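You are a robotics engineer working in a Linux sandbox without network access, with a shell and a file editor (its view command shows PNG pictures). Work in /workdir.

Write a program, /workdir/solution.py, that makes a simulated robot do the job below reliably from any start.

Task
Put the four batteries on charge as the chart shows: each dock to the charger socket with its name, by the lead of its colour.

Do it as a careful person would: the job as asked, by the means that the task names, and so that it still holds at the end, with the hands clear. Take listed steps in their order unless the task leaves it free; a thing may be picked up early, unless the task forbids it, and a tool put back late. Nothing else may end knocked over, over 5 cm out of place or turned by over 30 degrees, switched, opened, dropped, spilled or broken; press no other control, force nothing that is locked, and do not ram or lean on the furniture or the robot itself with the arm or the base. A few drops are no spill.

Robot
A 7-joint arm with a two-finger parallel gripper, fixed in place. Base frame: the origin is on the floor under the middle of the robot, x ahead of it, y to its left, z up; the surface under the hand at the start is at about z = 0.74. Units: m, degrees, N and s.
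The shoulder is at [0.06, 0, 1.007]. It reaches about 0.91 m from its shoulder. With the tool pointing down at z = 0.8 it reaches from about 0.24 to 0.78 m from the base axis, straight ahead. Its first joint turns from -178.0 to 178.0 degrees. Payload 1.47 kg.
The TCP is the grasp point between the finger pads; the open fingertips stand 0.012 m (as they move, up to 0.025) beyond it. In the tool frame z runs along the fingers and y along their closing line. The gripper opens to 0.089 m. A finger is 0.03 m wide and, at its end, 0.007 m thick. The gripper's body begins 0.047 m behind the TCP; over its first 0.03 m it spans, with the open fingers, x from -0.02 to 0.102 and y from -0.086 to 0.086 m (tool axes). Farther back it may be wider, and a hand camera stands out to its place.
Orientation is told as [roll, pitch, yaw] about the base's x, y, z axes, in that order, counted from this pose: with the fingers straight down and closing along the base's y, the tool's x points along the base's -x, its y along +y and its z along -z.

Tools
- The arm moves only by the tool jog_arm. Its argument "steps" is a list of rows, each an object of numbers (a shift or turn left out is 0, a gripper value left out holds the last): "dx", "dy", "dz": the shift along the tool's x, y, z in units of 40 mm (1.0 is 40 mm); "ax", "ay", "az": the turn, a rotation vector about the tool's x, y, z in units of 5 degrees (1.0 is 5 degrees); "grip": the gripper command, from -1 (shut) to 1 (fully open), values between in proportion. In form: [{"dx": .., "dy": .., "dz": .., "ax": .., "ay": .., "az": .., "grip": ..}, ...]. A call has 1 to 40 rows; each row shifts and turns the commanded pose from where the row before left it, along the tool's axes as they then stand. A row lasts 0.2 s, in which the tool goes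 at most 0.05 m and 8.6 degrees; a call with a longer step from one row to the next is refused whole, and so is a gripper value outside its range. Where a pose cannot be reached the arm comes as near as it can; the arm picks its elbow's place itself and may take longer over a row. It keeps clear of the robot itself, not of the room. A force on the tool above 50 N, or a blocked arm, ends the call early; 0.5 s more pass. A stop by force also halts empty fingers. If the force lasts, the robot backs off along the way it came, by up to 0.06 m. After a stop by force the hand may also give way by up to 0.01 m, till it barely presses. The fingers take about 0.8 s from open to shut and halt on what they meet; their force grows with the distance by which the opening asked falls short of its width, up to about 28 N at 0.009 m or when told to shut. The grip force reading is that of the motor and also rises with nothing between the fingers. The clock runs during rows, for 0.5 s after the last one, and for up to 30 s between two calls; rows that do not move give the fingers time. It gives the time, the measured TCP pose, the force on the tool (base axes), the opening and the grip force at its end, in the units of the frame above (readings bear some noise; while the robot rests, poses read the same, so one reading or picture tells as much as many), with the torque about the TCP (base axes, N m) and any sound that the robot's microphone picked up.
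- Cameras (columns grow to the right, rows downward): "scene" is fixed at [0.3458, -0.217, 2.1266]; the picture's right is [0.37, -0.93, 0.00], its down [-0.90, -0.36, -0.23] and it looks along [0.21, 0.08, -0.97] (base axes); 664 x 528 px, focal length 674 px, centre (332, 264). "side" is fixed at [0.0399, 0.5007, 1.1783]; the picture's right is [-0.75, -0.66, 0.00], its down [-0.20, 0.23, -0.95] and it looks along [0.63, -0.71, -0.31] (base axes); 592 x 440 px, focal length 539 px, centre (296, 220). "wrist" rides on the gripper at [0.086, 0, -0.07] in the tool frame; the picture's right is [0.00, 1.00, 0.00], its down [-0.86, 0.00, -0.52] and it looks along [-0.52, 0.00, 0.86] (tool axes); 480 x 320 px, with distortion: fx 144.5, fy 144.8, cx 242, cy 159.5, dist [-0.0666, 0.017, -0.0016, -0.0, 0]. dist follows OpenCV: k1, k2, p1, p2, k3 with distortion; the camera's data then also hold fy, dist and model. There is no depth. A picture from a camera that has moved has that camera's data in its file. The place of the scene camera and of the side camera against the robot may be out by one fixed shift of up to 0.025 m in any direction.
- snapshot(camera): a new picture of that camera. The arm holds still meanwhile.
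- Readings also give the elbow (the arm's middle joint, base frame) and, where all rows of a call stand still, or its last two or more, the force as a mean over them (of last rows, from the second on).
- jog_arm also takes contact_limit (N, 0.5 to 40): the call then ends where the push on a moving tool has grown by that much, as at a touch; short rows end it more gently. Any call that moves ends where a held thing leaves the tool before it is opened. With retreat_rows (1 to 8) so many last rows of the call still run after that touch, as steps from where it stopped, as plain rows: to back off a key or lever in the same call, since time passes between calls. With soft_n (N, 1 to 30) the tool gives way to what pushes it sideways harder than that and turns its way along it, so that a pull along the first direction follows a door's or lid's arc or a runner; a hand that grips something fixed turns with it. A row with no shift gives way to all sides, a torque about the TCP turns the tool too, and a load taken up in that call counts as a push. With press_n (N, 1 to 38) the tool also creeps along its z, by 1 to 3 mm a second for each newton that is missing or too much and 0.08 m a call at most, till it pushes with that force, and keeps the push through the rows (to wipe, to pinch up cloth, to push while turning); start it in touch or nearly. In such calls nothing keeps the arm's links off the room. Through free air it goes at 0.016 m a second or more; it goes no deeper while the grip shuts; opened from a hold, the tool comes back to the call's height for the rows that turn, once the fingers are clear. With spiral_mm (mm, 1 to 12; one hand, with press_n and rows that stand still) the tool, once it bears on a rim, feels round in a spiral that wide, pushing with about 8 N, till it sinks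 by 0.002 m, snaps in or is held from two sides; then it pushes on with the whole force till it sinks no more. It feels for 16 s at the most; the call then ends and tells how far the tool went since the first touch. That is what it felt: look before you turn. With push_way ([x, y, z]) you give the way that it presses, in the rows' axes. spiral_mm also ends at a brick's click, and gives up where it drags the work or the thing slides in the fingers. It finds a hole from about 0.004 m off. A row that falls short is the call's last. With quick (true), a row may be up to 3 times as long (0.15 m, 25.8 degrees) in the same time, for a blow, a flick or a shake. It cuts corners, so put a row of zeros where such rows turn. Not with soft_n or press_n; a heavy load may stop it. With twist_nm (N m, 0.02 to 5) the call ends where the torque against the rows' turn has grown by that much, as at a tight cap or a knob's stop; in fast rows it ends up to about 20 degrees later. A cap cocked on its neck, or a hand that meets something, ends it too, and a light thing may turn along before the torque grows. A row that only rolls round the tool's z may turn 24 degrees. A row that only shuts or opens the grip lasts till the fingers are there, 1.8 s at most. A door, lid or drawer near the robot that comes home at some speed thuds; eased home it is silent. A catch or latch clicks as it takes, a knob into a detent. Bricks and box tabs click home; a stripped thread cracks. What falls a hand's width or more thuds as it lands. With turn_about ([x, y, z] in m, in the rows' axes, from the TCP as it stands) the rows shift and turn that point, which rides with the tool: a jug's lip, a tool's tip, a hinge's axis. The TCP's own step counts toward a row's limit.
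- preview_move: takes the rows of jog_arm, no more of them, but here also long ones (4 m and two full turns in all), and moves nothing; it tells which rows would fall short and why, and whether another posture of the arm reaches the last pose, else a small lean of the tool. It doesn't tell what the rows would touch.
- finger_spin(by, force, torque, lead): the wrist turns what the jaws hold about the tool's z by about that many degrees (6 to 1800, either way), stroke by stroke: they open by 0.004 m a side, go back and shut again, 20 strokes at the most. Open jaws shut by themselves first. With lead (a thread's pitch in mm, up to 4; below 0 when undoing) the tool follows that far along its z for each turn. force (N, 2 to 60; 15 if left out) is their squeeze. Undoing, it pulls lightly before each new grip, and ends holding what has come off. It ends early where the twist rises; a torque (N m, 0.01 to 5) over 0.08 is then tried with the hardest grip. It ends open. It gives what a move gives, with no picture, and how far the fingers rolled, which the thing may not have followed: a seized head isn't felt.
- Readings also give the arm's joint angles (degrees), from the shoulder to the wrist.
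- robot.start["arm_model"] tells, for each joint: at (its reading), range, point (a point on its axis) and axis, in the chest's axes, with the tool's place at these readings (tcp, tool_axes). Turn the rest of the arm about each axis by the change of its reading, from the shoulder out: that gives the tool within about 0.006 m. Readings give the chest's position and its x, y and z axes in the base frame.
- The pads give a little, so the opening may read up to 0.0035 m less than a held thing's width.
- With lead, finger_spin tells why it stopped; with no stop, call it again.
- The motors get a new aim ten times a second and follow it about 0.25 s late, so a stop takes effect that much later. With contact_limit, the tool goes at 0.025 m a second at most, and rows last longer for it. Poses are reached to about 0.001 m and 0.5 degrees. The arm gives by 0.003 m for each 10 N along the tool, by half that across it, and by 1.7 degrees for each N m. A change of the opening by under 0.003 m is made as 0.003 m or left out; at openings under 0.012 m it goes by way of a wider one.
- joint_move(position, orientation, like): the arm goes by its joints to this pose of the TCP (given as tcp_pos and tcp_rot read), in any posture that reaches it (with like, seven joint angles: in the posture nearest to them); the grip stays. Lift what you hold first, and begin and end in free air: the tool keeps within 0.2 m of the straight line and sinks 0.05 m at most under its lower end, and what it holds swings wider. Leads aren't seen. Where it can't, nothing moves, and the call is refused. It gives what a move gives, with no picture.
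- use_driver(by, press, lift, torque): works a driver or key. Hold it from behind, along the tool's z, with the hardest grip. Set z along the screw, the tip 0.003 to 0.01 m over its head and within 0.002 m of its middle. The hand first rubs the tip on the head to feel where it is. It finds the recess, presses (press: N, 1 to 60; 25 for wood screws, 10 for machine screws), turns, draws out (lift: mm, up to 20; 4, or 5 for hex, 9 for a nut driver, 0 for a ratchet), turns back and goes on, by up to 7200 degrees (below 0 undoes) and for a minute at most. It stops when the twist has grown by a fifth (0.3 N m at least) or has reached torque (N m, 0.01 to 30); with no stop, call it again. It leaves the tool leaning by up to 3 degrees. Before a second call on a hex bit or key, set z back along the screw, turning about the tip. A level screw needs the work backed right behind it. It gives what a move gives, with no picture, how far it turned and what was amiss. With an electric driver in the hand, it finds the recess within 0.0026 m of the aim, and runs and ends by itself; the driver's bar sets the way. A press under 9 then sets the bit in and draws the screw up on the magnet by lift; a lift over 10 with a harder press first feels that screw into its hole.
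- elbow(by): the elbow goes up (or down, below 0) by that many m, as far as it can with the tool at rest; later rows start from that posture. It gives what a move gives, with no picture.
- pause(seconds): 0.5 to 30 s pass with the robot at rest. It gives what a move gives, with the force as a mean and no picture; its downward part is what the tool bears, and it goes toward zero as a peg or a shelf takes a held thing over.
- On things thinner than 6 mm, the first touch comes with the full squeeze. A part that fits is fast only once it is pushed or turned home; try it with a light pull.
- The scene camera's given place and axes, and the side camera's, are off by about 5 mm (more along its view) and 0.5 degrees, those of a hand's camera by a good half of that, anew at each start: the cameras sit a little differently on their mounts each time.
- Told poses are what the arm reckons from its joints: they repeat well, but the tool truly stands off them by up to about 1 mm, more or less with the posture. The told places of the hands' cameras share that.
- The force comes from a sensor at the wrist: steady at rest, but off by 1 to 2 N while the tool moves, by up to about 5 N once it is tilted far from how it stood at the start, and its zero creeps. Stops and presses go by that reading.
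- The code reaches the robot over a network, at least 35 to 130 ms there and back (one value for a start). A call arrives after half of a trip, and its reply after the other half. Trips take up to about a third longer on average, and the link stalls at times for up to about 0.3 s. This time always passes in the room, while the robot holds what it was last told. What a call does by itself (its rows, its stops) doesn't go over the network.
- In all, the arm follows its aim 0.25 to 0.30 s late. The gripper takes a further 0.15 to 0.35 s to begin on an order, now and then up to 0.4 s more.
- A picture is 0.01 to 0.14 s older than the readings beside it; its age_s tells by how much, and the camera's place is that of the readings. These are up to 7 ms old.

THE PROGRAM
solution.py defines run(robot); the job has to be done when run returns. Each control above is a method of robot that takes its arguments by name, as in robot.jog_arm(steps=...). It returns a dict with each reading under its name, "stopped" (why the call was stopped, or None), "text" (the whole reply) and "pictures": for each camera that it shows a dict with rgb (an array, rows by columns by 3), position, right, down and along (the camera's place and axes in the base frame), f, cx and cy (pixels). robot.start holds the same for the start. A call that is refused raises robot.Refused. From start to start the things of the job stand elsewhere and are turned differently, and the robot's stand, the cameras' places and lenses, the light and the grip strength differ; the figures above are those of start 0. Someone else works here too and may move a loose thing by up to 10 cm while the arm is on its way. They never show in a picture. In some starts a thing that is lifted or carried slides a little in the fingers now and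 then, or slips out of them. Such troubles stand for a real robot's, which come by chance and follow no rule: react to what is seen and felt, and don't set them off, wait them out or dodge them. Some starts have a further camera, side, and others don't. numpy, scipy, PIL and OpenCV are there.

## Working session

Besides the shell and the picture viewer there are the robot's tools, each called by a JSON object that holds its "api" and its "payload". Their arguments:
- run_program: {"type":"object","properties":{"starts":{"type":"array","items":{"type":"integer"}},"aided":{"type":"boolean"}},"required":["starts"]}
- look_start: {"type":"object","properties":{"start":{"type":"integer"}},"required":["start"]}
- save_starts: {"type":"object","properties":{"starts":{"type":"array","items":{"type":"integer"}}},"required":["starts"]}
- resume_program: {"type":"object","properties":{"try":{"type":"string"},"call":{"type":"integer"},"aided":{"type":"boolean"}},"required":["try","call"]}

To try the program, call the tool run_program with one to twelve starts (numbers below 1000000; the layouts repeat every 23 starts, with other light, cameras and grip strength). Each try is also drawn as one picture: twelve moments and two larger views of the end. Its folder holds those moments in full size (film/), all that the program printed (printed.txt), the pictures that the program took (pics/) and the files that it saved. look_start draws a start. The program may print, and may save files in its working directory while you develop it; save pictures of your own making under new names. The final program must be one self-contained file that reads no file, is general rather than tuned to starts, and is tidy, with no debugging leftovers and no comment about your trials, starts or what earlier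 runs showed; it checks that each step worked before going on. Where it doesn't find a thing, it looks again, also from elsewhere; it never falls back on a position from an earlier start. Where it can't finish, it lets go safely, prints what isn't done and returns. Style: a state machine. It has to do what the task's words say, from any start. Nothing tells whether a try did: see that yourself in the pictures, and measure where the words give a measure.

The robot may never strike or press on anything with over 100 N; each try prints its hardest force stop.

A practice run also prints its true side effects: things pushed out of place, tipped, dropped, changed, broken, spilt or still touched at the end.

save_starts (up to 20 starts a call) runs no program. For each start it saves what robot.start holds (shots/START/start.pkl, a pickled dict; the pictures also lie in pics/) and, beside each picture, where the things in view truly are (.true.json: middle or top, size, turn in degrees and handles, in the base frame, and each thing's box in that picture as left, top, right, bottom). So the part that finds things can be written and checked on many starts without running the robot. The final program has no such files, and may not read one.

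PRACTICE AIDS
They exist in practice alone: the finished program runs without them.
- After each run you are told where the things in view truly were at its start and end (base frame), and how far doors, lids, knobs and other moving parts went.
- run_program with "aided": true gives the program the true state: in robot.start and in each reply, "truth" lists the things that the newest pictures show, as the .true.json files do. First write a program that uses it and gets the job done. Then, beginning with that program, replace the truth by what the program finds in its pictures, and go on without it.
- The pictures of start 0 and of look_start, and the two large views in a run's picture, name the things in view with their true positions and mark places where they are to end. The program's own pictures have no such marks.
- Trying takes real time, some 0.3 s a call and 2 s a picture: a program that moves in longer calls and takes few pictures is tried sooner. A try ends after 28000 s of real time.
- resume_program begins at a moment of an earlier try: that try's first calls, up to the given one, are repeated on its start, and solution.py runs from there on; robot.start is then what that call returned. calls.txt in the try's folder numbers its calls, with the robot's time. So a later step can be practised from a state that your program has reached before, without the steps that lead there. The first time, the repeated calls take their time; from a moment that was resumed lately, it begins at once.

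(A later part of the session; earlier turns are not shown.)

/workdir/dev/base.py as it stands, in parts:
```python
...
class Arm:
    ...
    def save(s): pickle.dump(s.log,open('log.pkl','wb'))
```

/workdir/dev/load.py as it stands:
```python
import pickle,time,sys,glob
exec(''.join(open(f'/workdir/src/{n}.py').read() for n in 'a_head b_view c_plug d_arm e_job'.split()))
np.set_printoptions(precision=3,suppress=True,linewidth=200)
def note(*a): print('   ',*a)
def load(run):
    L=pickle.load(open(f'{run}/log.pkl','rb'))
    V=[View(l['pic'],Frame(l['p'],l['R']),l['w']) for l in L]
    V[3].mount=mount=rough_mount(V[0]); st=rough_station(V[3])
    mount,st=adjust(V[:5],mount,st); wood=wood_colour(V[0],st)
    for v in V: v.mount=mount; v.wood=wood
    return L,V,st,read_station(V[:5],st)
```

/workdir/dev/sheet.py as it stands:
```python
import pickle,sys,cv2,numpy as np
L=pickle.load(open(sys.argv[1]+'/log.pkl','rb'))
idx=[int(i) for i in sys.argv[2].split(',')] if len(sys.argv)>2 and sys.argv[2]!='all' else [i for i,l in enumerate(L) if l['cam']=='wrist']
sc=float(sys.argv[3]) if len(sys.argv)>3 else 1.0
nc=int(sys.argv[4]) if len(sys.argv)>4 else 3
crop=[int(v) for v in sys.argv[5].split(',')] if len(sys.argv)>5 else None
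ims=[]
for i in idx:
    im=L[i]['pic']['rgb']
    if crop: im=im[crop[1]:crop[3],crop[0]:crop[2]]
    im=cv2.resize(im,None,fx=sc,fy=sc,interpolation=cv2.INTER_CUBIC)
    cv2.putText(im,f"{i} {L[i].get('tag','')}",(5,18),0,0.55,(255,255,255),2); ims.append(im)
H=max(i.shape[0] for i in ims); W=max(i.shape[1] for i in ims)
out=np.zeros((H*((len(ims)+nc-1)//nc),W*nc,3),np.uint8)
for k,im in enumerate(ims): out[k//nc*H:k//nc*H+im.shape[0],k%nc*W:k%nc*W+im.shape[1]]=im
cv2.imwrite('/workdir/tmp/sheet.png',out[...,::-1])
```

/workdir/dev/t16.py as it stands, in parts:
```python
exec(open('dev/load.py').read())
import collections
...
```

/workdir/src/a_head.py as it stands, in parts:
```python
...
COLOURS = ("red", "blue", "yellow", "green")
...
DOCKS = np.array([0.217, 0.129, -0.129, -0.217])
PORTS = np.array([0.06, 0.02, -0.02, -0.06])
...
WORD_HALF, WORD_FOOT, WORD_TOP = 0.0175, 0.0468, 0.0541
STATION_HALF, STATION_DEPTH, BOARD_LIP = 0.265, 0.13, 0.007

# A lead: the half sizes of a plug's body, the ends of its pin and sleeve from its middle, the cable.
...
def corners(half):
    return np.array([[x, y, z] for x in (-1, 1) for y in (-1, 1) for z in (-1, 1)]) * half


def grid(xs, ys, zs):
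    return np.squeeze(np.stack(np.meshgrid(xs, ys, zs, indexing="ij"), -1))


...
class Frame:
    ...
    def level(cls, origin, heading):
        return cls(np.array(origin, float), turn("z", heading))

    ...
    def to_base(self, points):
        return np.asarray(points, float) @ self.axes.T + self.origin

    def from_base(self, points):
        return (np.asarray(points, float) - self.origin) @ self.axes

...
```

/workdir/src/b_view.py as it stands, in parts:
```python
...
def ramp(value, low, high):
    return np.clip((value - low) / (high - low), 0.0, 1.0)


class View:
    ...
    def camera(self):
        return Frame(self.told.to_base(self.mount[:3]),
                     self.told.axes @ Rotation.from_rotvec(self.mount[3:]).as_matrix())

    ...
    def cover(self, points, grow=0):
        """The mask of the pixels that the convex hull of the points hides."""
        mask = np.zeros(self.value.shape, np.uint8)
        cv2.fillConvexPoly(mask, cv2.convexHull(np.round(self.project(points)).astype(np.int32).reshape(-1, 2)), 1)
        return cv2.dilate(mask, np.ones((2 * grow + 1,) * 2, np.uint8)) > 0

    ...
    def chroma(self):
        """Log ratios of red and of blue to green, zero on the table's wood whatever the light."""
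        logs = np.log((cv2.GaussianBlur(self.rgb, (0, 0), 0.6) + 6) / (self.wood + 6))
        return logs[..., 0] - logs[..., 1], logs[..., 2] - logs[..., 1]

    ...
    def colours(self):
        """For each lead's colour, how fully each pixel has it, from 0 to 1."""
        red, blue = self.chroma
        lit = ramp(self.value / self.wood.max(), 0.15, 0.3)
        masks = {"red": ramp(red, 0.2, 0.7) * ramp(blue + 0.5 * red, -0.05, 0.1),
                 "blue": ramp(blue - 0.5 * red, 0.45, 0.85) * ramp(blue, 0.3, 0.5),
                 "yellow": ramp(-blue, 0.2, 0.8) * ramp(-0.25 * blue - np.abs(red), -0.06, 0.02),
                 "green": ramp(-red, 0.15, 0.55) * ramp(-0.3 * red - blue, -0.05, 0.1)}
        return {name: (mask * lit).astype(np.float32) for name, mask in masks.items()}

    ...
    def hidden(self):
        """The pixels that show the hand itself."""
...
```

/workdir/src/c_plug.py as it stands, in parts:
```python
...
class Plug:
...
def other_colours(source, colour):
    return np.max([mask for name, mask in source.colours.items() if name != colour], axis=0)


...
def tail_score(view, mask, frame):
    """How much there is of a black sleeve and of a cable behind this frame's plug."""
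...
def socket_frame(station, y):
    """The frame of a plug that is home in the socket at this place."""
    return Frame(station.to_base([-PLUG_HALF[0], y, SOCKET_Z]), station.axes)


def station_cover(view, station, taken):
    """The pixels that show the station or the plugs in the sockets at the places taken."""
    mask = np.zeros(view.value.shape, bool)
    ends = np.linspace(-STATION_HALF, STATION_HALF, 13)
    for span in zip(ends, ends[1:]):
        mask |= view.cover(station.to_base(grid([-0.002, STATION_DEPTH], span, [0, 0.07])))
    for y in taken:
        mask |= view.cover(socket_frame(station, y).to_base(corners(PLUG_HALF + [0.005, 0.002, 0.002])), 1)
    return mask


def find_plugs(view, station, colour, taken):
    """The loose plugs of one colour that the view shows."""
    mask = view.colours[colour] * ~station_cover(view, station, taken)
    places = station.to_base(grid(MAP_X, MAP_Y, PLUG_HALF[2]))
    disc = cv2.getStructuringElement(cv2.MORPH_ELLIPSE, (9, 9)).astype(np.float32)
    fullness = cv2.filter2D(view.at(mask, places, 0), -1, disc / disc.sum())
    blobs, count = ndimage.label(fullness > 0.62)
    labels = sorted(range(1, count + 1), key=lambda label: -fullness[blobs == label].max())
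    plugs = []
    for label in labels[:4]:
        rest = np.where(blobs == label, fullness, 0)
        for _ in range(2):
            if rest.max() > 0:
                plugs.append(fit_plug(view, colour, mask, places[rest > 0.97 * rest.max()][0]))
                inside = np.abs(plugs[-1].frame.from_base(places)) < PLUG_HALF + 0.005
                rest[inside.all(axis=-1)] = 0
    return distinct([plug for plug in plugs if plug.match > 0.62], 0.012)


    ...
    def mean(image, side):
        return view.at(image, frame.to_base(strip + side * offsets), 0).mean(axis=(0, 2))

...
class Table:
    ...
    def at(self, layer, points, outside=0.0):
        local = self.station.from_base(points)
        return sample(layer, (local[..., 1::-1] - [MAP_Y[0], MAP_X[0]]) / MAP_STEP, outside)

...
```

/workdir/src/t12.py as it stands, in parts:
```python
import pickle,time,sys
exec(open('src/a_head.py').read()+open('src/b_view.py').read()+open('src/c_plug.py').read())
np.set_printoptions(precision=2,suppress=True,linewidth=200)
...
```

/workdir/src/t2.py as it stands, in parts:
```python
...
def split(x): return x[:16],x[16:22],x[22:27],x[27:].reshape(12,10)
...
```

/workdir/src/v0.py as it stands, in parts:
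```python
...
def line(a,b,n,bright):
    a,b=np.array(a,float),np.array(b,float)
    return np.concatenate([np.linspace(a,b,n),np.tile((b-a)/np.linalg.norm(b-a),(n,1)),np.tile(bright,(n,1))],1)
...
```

```bash
cd /workdir && export OMP_NUM_THREADS=1 && cat > dev/t17.py <<'E'
# find_plugs against truth: t17.py RUN...
exec(open('dev/load.py').read())
import collections,os
if os.environ.get('PATCH'): exec(open(os.environ['PATCH']).read())
stat=collections.Counter(); errs=[]
for run in sys.argv[1:]:
    L,V,st,W=load(run)
    for i,(l,v) in enumerate(zip(L,V)):
        if i<5 or l['cam']!='wrist' or l['w']<0.02 or not l['truth']: continue
        T=[t for t in l['truth'] if t['name'].endswith('plug')]
        taken=[y for y in np.r_[DOCKS,PORTS] if any(np.linalg.norm(np.array(t['centre'])-socket_frame(st,y).origin)<0.012 for t in T)]
        for c in COLOURS:
            tt=[t for t in T if t['name'].startswith(c) and t['centre'][2]<0.765]
            if not tt: continue
            found=find_plugs(v,st,c,taken); used=set()
            for t in tt:
                p=np.array(t['centre']); dist=np.linalg.norm(p-v.camera.origin)
                vis=dist<0.3 and v.at(v.hidden.astype(np.float32),p+corners(np.array([.012,.012,.006])),1).max()==0
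                d=[np.linalg.norm(f.frame.to_base([0,0,0])[:2]-p[:2]) for f in found]
                if d and min(d)<0.012:
                    k=int(np.argmin(d)); used.add(k); f=found[k]
                    if vis:
                        stat[c,'hit']+=1; e=f.frame.from_base(p); errs.append((dist,e[0]*1000,e[1]*1000,(f.frame.heading-t['yaw'])%180-90,f.match,COLOURS.index(c),i))
                elif vis:
                    stat[c,'miss']+=1; print(run[5:],i,l['tag'],'miss',c,st.from_base(p),'d',round(dist,2),'tilt',t['tilt'])
            for k,f in enumerate(found):
                if k not in used: stat[c,'false']+=1; print(run[5:],i,l['tag'],'false',c,st.from_base(f.frame.origin),round(f.match,2))
print(sorted(stat.items())); e=np.array(errs)
for name,m in (('near',e[:,0]<0.2),('far',e[:,0]>=0.2)): print(name,m.sum(),np.percentile(e[m][:,1:5],[1,5,50,95,99],axis=0).T)
E
time python3 dev/t17.py runs/010_start0 runs/010_start4 runs/010_start9
```

```text
010_start0 14 61 survey false blue [-0.191  0.051  0.006] 0.69
010_start0 15 63 approach false red [-0.214 -0.133  0.006] 0.72
010_start0 24 113 verify false yellow [-0.296 -0.189  0.006] 0.88
010_start0 33 152 approach miss green [-0.179  0.052  0.006] d 0.25 tilt 90
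010_start0 39 180 approach miss green [-0.179  0.052  0.006] d 0.3 tilt 90
010_start0 39 180 approach miss green [-0.187  0.007  0.006] d 0.26 tilt 90
010_start0 42 203 verify false green [ 0.074 -0.37   0.006] 1.06
010_start0 42 203 verify false green [ 0.068 -0.357  0.006] 1.04
010_start0 49 235 survey miss green [-0.171  0.044  0.006] d 0.27 tilt 90
010_start0 50 237 survey miss green [-0.171  0.044  0.006] d 0.27 tilt 90
010_start0 51 239 survey miss green [-0.171  0.044  0.006] d 0.29 tilt 90
010_start4 9 34 approach false green [-0.22   0.126  0.006] 0.63
010_start4 12 49 approach miss red [-0.229 -0.013  0.006] d 0.27 tilt 90
010_start4 18 79 approach false green [-0.212  0.151  0.006] 0.76
010_start4 21 102 verify false green [ 0.075 -0.372  0.006] 1.06
010_start4 30 138 approach false green [-0.045 -0.271  0.006] 0.73
010_start9 21 91 approach miss green [-0.166  0.077  0.006] d 0.2 tilt 90
010_start9 24 114 verify miss green [-0.162  0.09   0.006] d 0.25 tilt 90
010_start9 26 118 survey miss green [-0.179  0.079  0.006] d 0.27 tilt 90
010_start9 27 120 survey miss red [-0.117 -0.04   0.007] d 0.23 tilt 88
010_start9 29 124 survey miss green [-0.162  0.09   0.006] d 0.24 tilt 90
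010_start9 34 150 verify false green [-0.173  0.079  0.006] 0.67
010_start9 35 152 survey miss green [-0.16   0.091  0.006] d 0.27 tilt 90
010_start9 35 152 survey miss green [-0.186  0.072  0.006] d 0.27 tilt 90
010_start9 36 154 survey miss green [-0.16   0.091  0.006] d 0.28 tilt 90
010_start9 36 154 survey miss green [-0.186  0.072  0.006] d 0.27 tilt 90
010_start9 37 156 survey miss yellow [-0.147 -0.076  0.007] d 0.22 tilt 89
010_start9 38 158 survey false green [-0.172  0.074  0.006] 0.63
010_start9 39 160 survey miss green [-0.16   0.091  0.006] d 0.24 tilt 90
010_start9 40 162 survey miss yellow [-0.206 -0.068  0.006] d 0.24 tilt 90
010_start9 41 172 survey miss green [-0.16   0.091  0.006] d 0.27 tilt 90
010_start9 41 172 survey miss green [-0.186  0.072  0.006] d 0.27 tilt 90
010_start9 42 174 survey miss green [-0.16   0.091  0.006] d 0.28 tilt 90
010_start9 42 174 survey miss green [-0.186  0.072  0.006] d 0.27 tilt 90
010_start9 43 176 survey miss yellow [-0.147 -0.076  0.007] d 0.22 tilt 89
010_start9 45 180 survey miss green [-0.16   0.091  0.006] d 0.24 tilt 90
010_start9 46 182 survey miss yellow [-0.206 -0.067  0.006] d 0.24 tilt 90
010_start9 47 190 survey miss green [-0.159  0.091  0.006] d 0.27 tilt 90
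010_start9 47 190 survey miss green [-0.186  0.072  0.006] d 0.27 tilt 90
010_start9 48 192 survey miss green [-0.159  0.091  0.006] d 0.28 tilt 90
010_start9 49 194 survey miss yellow [-0.147 -0.076  0.007] d 0.22 tilt 89
010_start9 51 198 survey miss green [-0.159  0.091  0.006] d 0.24 tilt 90
010_start9 52 200 survey miss yellow [-0.206 -0.067  0.006] d 0.24 tilt 90
010_start9 54 213 survey miss green [-0.159  0.091  0.006] d 0.27 tilt 90
010_start9 55 215 survey miss green [-0.159  0.091  0.006] d 0.28 tilt 90
010_start9 56 217 survey miss yellow [-0.147 -0.076  0.007] d 0.22 tilt 89
010_start9 58 221 survey miss green [-0.159  0.091  0.006] d 0.24 tilt 90
010_start9 59 223 survey miss yellow [-0.206 -0.066  0.006] d 0.24 tilt 90
010_start9 60 225 approach miss green [-0.159  0.091  0.006] d 0.24 tilt 90
010_start9 61 238 survey miss green [-0.159  0.091  0.006] d 0.27 tilt 90
010_start9 63 242 approach miss green [-0.159  0.091  0.006] d 0.22 tilt 90
010_start9 66 266 verify false green [ 0.079 -0.365  0.006] 1.05
010_start9 67 268 survey miss green [-0.159  0.091  0.006] d 0.27 tilt 90
010_start9 74 324 survey miss green [-0.159  0.091  0.006] d 0.27 tilt 90
010_start9 75 326 survey miss green [-0.159  0.091  0.006] d 0.28 tilt 90
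010_start9 78 332 survey miss green [-0.159  0.091  0.006] d 0.24 tilt 90
010_start9 80 336 approach miss green [-0.159  0.091  0.006] d 0.2 tilt 90
010_start9 89 371 survey miss green [-0.184  0.039  0.006] d 0.29 tilt 90
010_start9 95 392 survey false green [-0.179 -0.26   0.006] 0.82
010_start9 101 413 survey false green [-0.198 -0.283  0.006] 0.85
010_start9 108 435 survey false green [-0.2   -0.282  0.006] 0.84
[(('blue', 'false'), 1), (('blue', 'hit'), 42), (('green', 'false'), 12), (('green', 'hit'), 127), (('green', 'miss'), 36), (('red', 'false'), 1), (('red', 'hit'), 86), (('red', 'miss'), 2), (('yellow', 'false'), 1), (('yellow', 'hit'), 69), (('yellow', 'miss'), 8)]
near 50 [[-1.721 -1.238 -0.239  1.024  1.471]
 [-1.952 -1.644  0.343  1.603  1.749]
 [-3.639 -2.439  0.324  2.065  2.825]
 [ 0.678  0.761  0.996  1.064  1.074]]
far 274 [[ -3.474  -2.593  -0.393   1.888   5.705]
 [ -2.354  -1.893   0.31    2.208   2.711]
 [-72.936  -9.118   0.488   4.438  11.674]
 [  0.627   0.672   0.916   1.019   1.073]]
real	0m56.412s
user	0m54.915s
sys	0m1.654s
```

```bash
cd /workdir && python3 dev/sheet.py runs/010_start9 26,35,37,40,95,21 1.6 2
```

```text
(no output)
```

View /workdir/tmp/sheet.png

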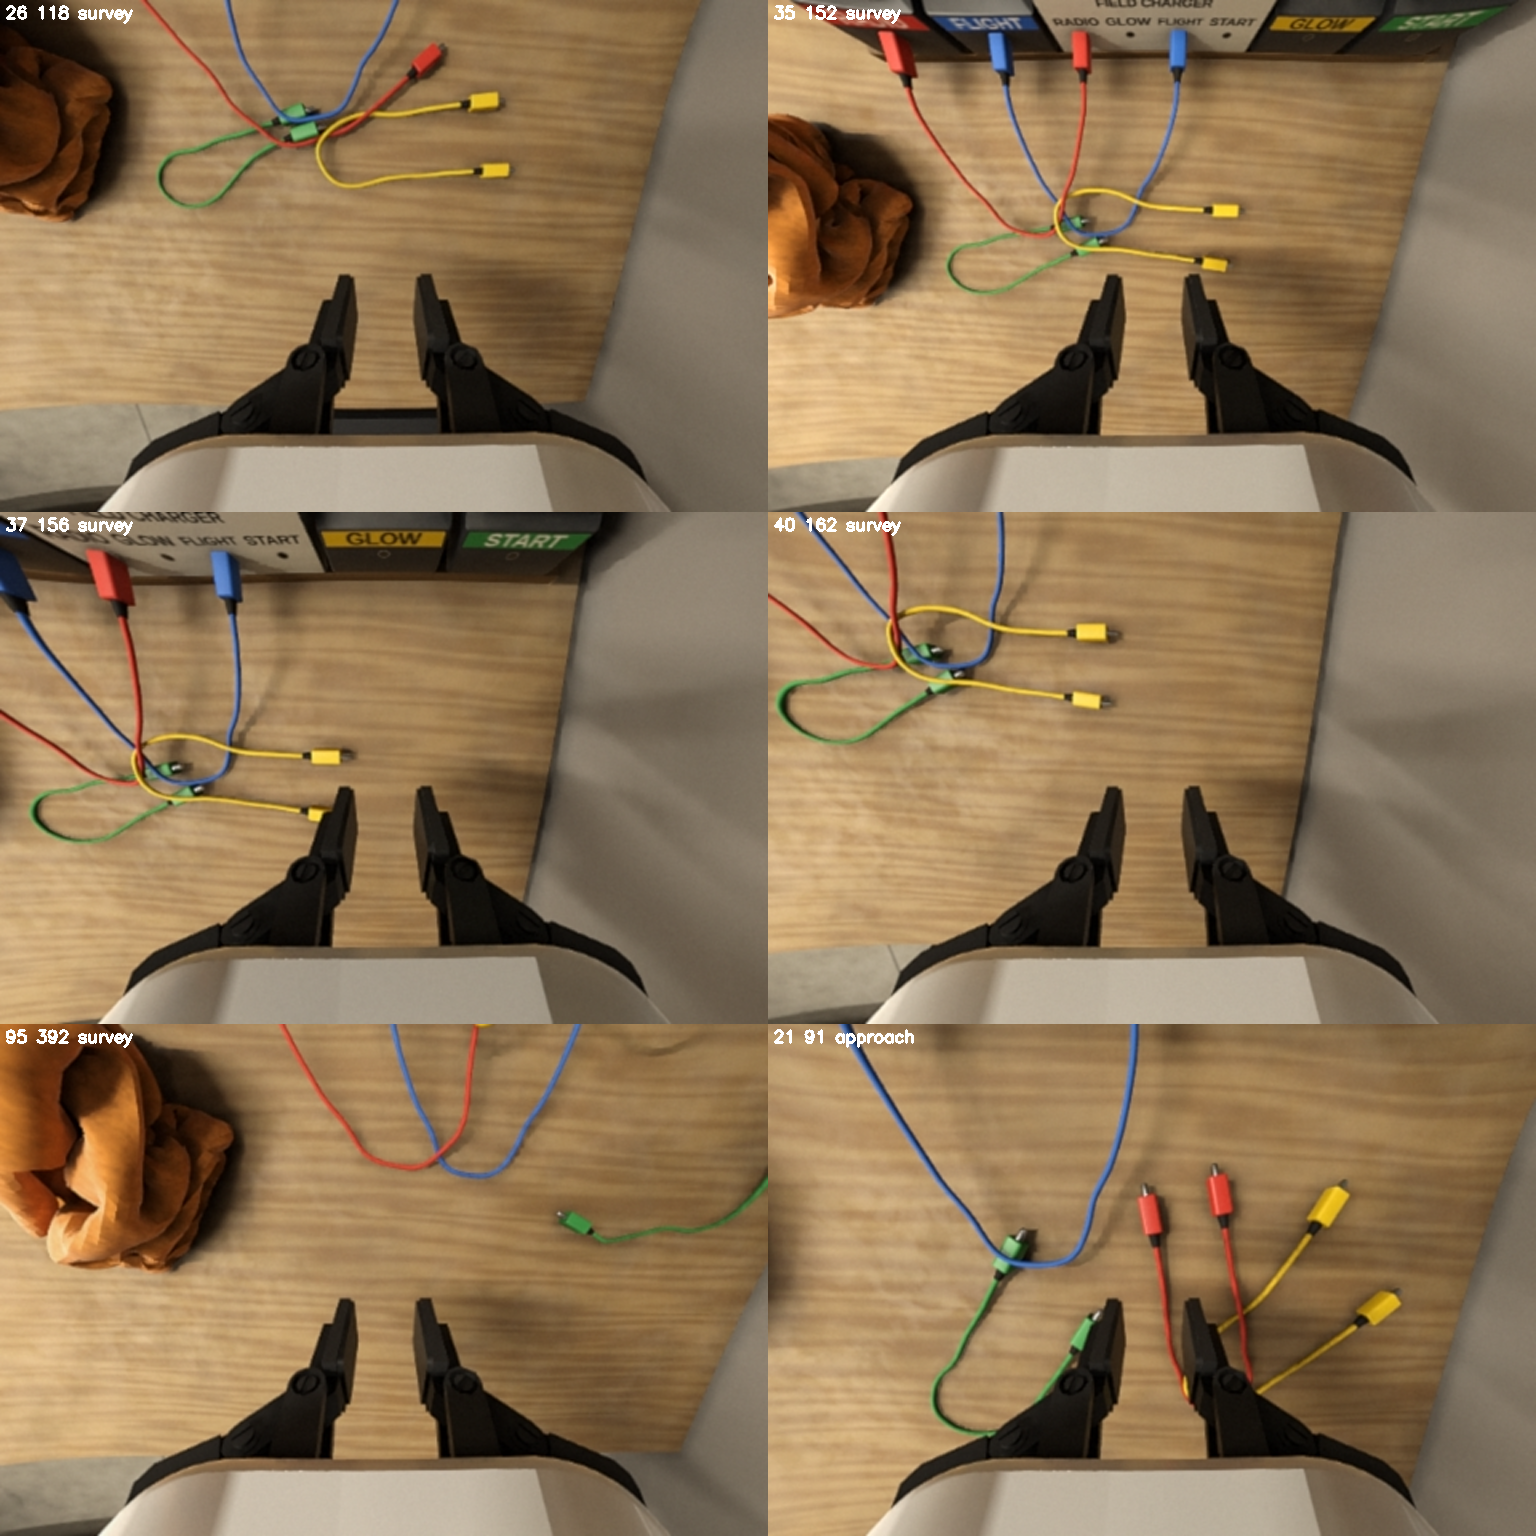

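```bash
cd /workdir && export OMP_NUM_THREADS=1 && cat > dev/t18.py <<'E'
exec(open('dev/load.py').read())
import collections
D=collections.defaultdict(list)
for run in sys.argv[1:]:
    try: L,V,st,W=load(run)
    except Exception as e: print(run,e); continue
    for l,v in list(zip(L,V))[5:]:
        if l['cam']!='wrist' or l['w']<0.02 or not l['truth']: continue
        r,b=v.chroma; hid=v.hidden.astype(np.float32); val=v.value/v.wood.max()
        def add(n,P):
            P=P.reshape(-1,3); ok=(v.at(hid,P,1)==0)&(np.linalg.norm(P-v.camera.origin,axis=1)<0.4)
            D[n].append(np.c_[v.at(r,P),v.at(b,P),v.at(val,P)][ok])
        for t in l['truth']:
            if t['name'].endswith('plug') and t['centre'][2]<0.76:
                f=Frame.level(np.array(t['centre'])+[0,0,0.0065],t['yaw']+90)
                if np.linalg.norm(f.origin-v.camera.origin)<0.3: add(t['name'].split()[0],f.to_base(grid([-.005,0,.005],[-.002,.002],0)))
            if 'shirt' in t['name']: add('shirt',np.array(t['centre'])+grid(np.arange(-.04,.04,.008),np.arange(-.04,.04,.008),0))
        add('wood',st.to_base(grid(np.arange(-.42,-.33,.02),np.arange(-.2,.2,.02),0)))
        add('wood',st.to_base(grid(np.arange(-.05,-.02,.01),np.arange(-.2,.2,.02),0))) if l['n']<40 else 0
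        add('wall',st.to_base(grid(np.arange(-.25,-.05,.04),-.3,np.arange(.02,.1,.02))))
D={k:np.vstack(v) for k,v in D.items()}; pickle.dump(D,open('tmp/chroma.pkl','wb'))
im=np.full((900,900,3),255,np.uint8); col=dict(wood=(120,150,190),wall=(150,150,150),shirt=(0,120,255),red=(0,0,220),blue=(255,0,0),yellow=(0,190,190),green=(0,150,0))
for k in np.arange(-1.5,1.51,.25):
    p=int(450+300*k); c=(200,200,200) if k else (0,0,0); cv2.line(im,(p,0),(p,900),c); cv2.line(im,(0,p),(900,p),c)
for n,c in col.items():
    for r,b,_ in D[n][np.isfinite(D[n]).all(axis=1)]: cv2.circle(im,(int(450+300*r),int(450-300*b)),1,c,-1)
cv2.imwrite('tmp/sheet.png',im)
E
python3 dev/t18.py runs/010_start{0,4,9} runs/006_start{0,1,2,3,4,5,6,7,8,9,10,11}
```

```text
Traceback (most recent call last):
  File "/workdir/dev/t18.py", line 19, in <module>
    add('wood',st.to_base(grid(np.arange(-.05,-.02,.01),np.arange(-.2,.2,.02),0))) if l['n']<40 else 0
                                                                                      ~^^^^^
KeyError: 'n'
```

View /workdir/tmp/sheet.png

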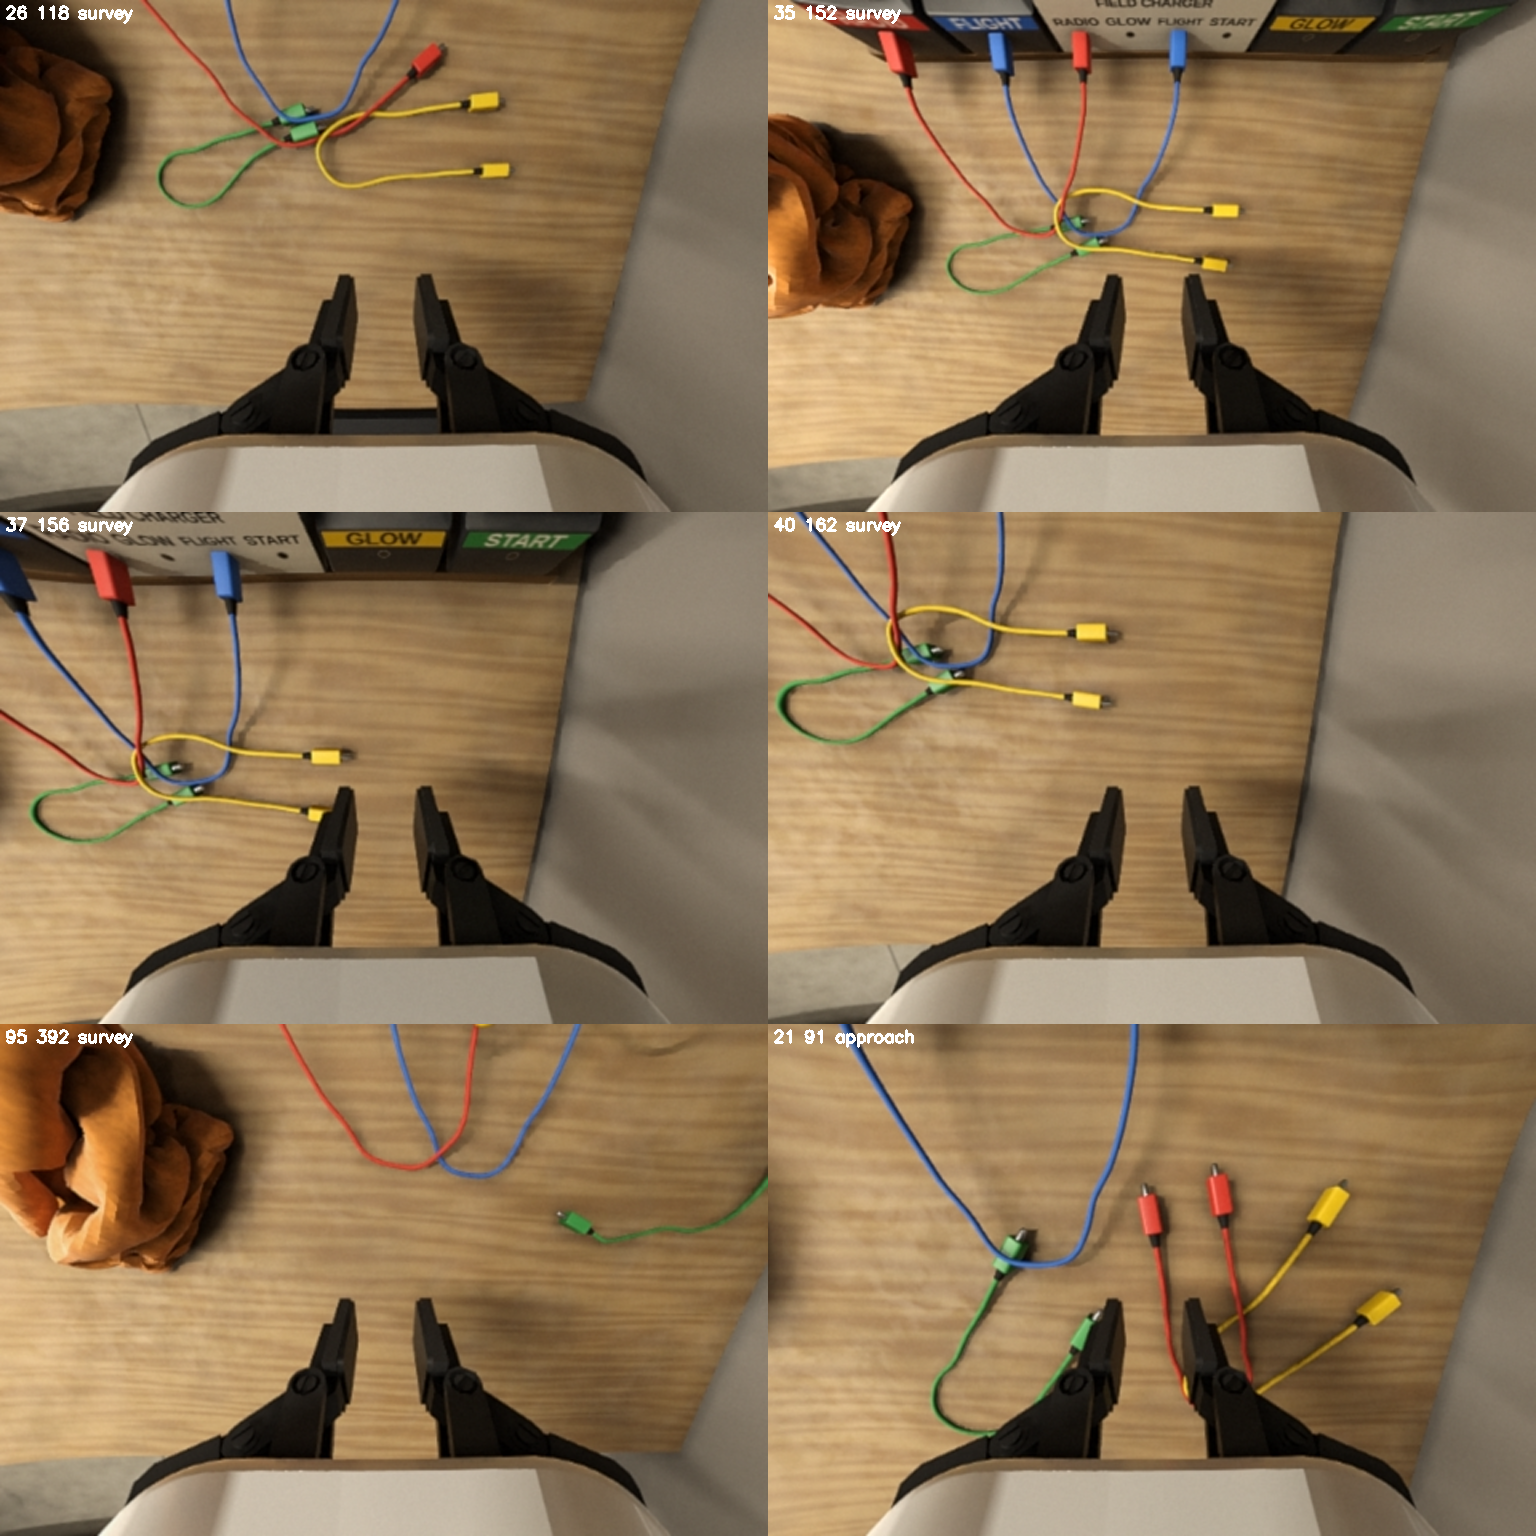

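```bash
cd /workdir && export OMP_NUM_THREADS=1 && sed -i "s/l\['n'\]<40/l.get('n',0)<40/" dev/t18.py && python3 dev/t18.py runs/010_start{0,4,9} runs/006_start{0,1,2,3,4,5,6,7,8,9,10,11} && echo done
```

```text
done
```

View /workdir/tmp/sheet.png

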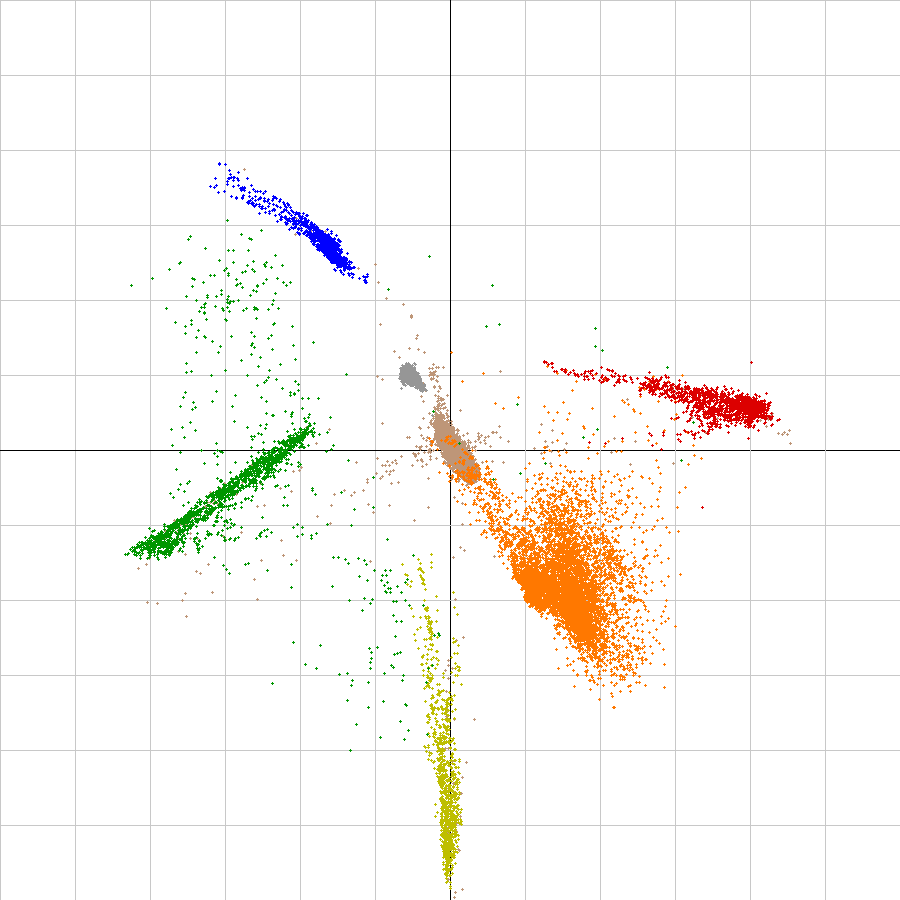

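```bash
cd /workdir && export OMP_NUM_THREADS=1 && cp -r src tmp/src_v010 && python3 - <<'E'
import re
p='src/b_view.py'; s=open(p).read()
a=s.index('        masks = {"red"'); b=s.index('        return {name: (mask * lit)')
s=s[:a]+'''        masks = {"red": ramp(red + 0.6 * blue, 0.2, 0.65) * ramp(red, 0.05, 0.2) * ramp(blue + 0.3 * red, 0, 0.1),
                 "blue": ramp(blue - 0.5 * red, 0.45, 0.8) * ramp(blue, 0.3, 0.5),
                 "yellow": ramp(-blue - 1.5 * red, 0.18, 0.7) * ramp(-0.35 * blue - abs(red - 0.12 * blue), -0.06, 0.02),
                 "green": ramp(-red, 0.15, 0.52) * ramp(-0.3 * red - blue, -0.05, 0.1)}
'''+s[b:]
open(p,'w').write(s)
p='src/c_plug.py'; s=open(p).read()
s=s.replace('''        mask |= view.cover(station.to_base(grid([-0.002, STATION_DEPTH], span, [0, 0.07])))
''','''        mask |= view.cover(station.to_base([[x, y, z] for x, z in STATION_PROFILE for y in span]))
''')
s=s.replace('''    fullness = cv2.filter2D(view.at(mask, places, 0), -1, disc / disc.sum())
''','''    own, others = (cv2.filter2D(view.at(image, places, 0), -1, disc / disc.sum())
                   for image in (mask, other_colours(view, colour)))
    fullness = own / (1 - np.minimum(others, 0.4))
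''')
open(p,'w').write(s)
p='src/a_head.py'; s=open(p).read()
s=s.replace('''STATION_HALF, STATION_DEPTH, BOARD_LIP = 0.265, 0.13, 0.007
''','''STATION_HALF, BOARD_LIP = 0.265, 0.007
STATION_PROFILE = [(-0.002, 0.0), (-0.002, 0.07), (0.02, 0.13), (0.13, 0.13), (0.13, 0.0)]
''')
open(p,'w').write(s)
E
python3 dev/t17.py runs/010_start0 runs/010_start4 runs/010_start9 | cut -c1-150 | awk 'NR<=60' 
```

```text
010_start0 14 61 survey false blue [-0.191  0.051  0.006] 0.71
010_start0 15 63 approach false red [-0.212 -0.132  0.006] 0.71
010_start0 15 63 approach false yellow [-0.227 -0.138  0.006] 0.75
010_start0 24 113 verify false yellow [-0.297 -0.189  0.006] 0.87
010_start0 33 152 approach miss green [-0.179  0.052  0.006] d 0.25 tilt 90
010_start0 38 178 survey false yellow [-0.19   0.002  0.006] 0.65
010_start0 39 180 approach miss green [-0.179  0.052  0.006] d 0.3 tilt 90
010_start0 39 180 approach miss green [-0.187  0.007  0.006] d 0.26 tilt 90
010_start0 49 235 survey miss green [-0.171  0.044  0.006] d 0.27 tilt 90
010_start0 51 239 survey miss green [-0.171  0.044  0.006] d 0.29 tilt 90
010_start4 9 34 approach false blue [-0.321  0.164  0.006] 1.02
010_start4 9 34 approach false green [-0.22   0.126  0.006] 0.64
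010_start4 18 79 approach false green [-0.212  0.152  0.006] 0.78
010_start4 24 108 approach false green [-0.19   0.083  0.006] 0.65
010_start4 30 138 approach false green [-0.046 -0.271  0.006] 0.72
010_start9 24 114 verify miss green [-0.162  0.09   0.006] d 0.25 tilt 90
010_start9 26 118 survey miss green [-0.179  0.079  0.006] d 0.27 tilt 90
010_start9 29 124 survey false yellow [-0.215 -0.092  0.006] 0.71
010_start9 29 124 survey false yellow [-0.172  0.044  0.006] 0.66
010_start9 31 128 approach false yellow [-0.173  0.043  0.006] 0.64
010_start9 31 128 approach miss green [-0.179  0.079  0.006] d 0.21 tilt 90
010_start9 34 150 verify false green [-0.172  0.079  0.006] 0.67
010_start9 35 152 survey miss green [-0.16   0.091  0.006] d 0.27 tilt 90
010_start9 35 152 survey miss green [-0.186  0.072  0.006] d 0.27 tilt 90
010_start9 36 154 survey false yellow [-0.182  0.058  0.006] 0.64
010_start9 36 154 survey miss green [-0.16   0.091  0.006] d 0.28 tilt 90
010_start9 39 160 survey false yellow [-0.182  0.068  0.006] 0.65
010_start9 39 160 survey miss green [-0.16   0.091  0.006] d 0.24 tilt 90
010_start9 41 172 survey miss green [-0.16   0.091  0.006] d 0.27 tilt 90
010_start9 41 172 survey miss green [-0.186  0.072  0.006] d 0.27 tilt 90
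010_start9 42 174 survey miss green [-0.16   0.091  0.006] d 0.28 tilt 90
010_start9 45 180 survey false yellow [-0.182  0.067  0.006] 0.64
010_start9 45 180 survey miss green [-0.16   0.091  0.006] d 0.24 tilt 90
010_start9 47 190 survey miss green [-0.159  0.091  0.006] d 0.27 tilt 90
010_start9 47 190 survey miss green [-0.186  0.072  0.006] d 0.27 tilt 90
010_start9 48 192 survey miss green [-0.159  0.091  0.006] d 0.28 tilt 90
010_start9 51 198 survey false yellow [-0.182  0.067  0.006] 0.64
010_start9 51 198 survey miss green [-0.159  0.091  0.006] d 0.24 tilt 90
010_start9 53 202 approach false yellow [-0.183  0.067  0.006] 0.62
010_start9 54 213 survey miss green [-0.159  0.091  0.006] d 0.27 tilt 90
010_start9 55 215 survey miss green [-0.159  0.091  0.006] d 0.28 tilt 90
010_start9 58 221 survey miss green [-0.159  0.091  0.006] d 0.24 tilt 90
010_start9 60 225 approach miss green [-0.159  0.091  0.006] d 0.24 tilt 90
010_start9 61 238 survey miss green [-0.159  0.091  0.006] d 0.27 tilt 90
010_start9 68 270 survey false yellow [-0.062 -0.061  0.006] 0.9
010_start9 74 324 survey miss green [-0.159  0.091  0.006] d 0.27 tilt 90
010_start9 75 326 survey miss green [-0.159  0.091  0.006] d 0.28 tilt 90
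010_start9 78 332 survey miss green [-0.159  0.091  0.006] d 0.24 tilt 90
010_start9 80 336 approach miss green [-0.159  0.091  0.006] d 0.2 tilt 90
010_start9 95 392 survey false green [-0.179 -0.26   0.006] 0.81
010_start9 101 413 survey false green [-0.198 -0.283  0.006] 0.85
010_start9 108 435 survey false green [-0.2   -0.282  0.006] 0.86
[(('blue', 'false'), 2), (('blue', 'hit'), 42), (('green', 'false'), 8), (('green', 'hit'), 134), (('green', 'miss'), 29), (('red', 'false'), 1), (('r
near 51 [[-1.901 -1.336 -0.129  1.499  3.498]
 [-1.974 -1.658  0.193  1.407  1.529]
 [-3.119 -2.298  0.106  1.804  3.563]
 [ 0.629  0.733  1.032  1.072  1.077]]
far 290 [[ -7.914  -2.738  -0.36    2.275   5.371]
 [ -2.432  -1.934   0.097   1.682   2.659]
 [-42.741  -8.094   0.295   4.276  15.843]
```

```bash
cd /workdir && export OMP_NUM_THREADS=1 && cat > dev/t19.py <<'E'
exec(open('dev/load.py').read().replace("def load","exec(open('/workdir/src/c_plug.py').read().replace('plug.match > 0.62','plug.match > 0.45').replace('fullness > 0.62','fullness > 0.5'))\ndef load"))
rows=[]
for run in sys.argv[1:]:
    L,V,st,W=load(run); known={}
    for i,(l,v) in enumerate(zip(L,V)):
        if i<5 or l['cam']!='wrist' or l['w']<0.02 or not l['truth'] or 'verify' in l.get('tag','') or 'inspect' in l.get('tag',''): continue
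        T=[t for t in l['truth'] if t['name'].endswith('plug')]
        taken=[y for y in np.r_[DOCKS,PORTS] if any(np.linalg.norm(np.array(t['centre'])-socket_frame(st,y).origin)<0.012 for t in T)]
        for c in COLOURS:
            tt=[t for t in T if t['name'].startswith(c)]
            if len(tt)<2 or all(t['centre'][2]>0.765 for t in tt): continue
            for f in find_plugs(v,st,c,taken):
                d=[np.linalg.norm(f.frame.origin[:2]-t['centre'][:2]) for t in tt]; t=tt[int(np.argmin(d))]
                ok=min(d)<0.008; herr=abs((f.frame.heading-t['yaw'])%180-90)
                sl=f.frame.to_base(grid(np.linspace(-0.021,-0.016,4),[-0.001,0.001],0.002)); pin=f.frame.to_base(grid(np.linspace(0.017,0.022,4),[-0.001,0.001],0.002))
                rows.append((ok,herr,f.match,v.at(v.value,sl,255).mean()/v.wood.max(),v.at(v.colours[c],sl,0).mean(),v.at(v.colours[c],pin,0).mean(),np.linalg.norm(f.frame.origin-v.camera.origin),tail_score(v,v.colours[c],f.frame)))
R=np.array(rows); np.save('tmp/cands.npy',R)
im=np.full((600,1200,3),255,np.uint8)
for ok,he,m,sv,sc,pc,d,ts in R:
    col=(0,150,0) if ok and he<15 else (255,100,0) if ok else (0,0,255)
    cv2.circle(im,(int((m-0.4)*800),int(590-sv*400)),2,col,-1); cv2.circle(im,(600+int((m-0.4)*800),int(590-(sc+pc)*300)),2,col,-1)
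for m in np.arange(.5,1.11,.1):
    for o in (0,600): cv2.line(im,(o+int((m-.4)*800),0),(o+int((m-.4)*800),600),(200,200,200)); cv2.putText(im,f'{m:.1f}',(o+int((m-.4)*800),12),0,.4,(0,0,0))
for y in np.arange(0,1.5,.25): cv2.putText(im,f'{y:.2f}',(0,int(590-y*400)),0,.4,(0,0,0)); cv2.putText(im,f'{y:.2f}',(600,int(590-y*300)),0,.4,(0,0,0))
cv2.imwrite('tmp/sheet.png',im); print(len(R))
E
python3 dev/t19.py runs/010_start{0,4,9} runs/006_start{0,1,2,3,4,5,6,7,8,9,10,11}
```

```text
1234
```

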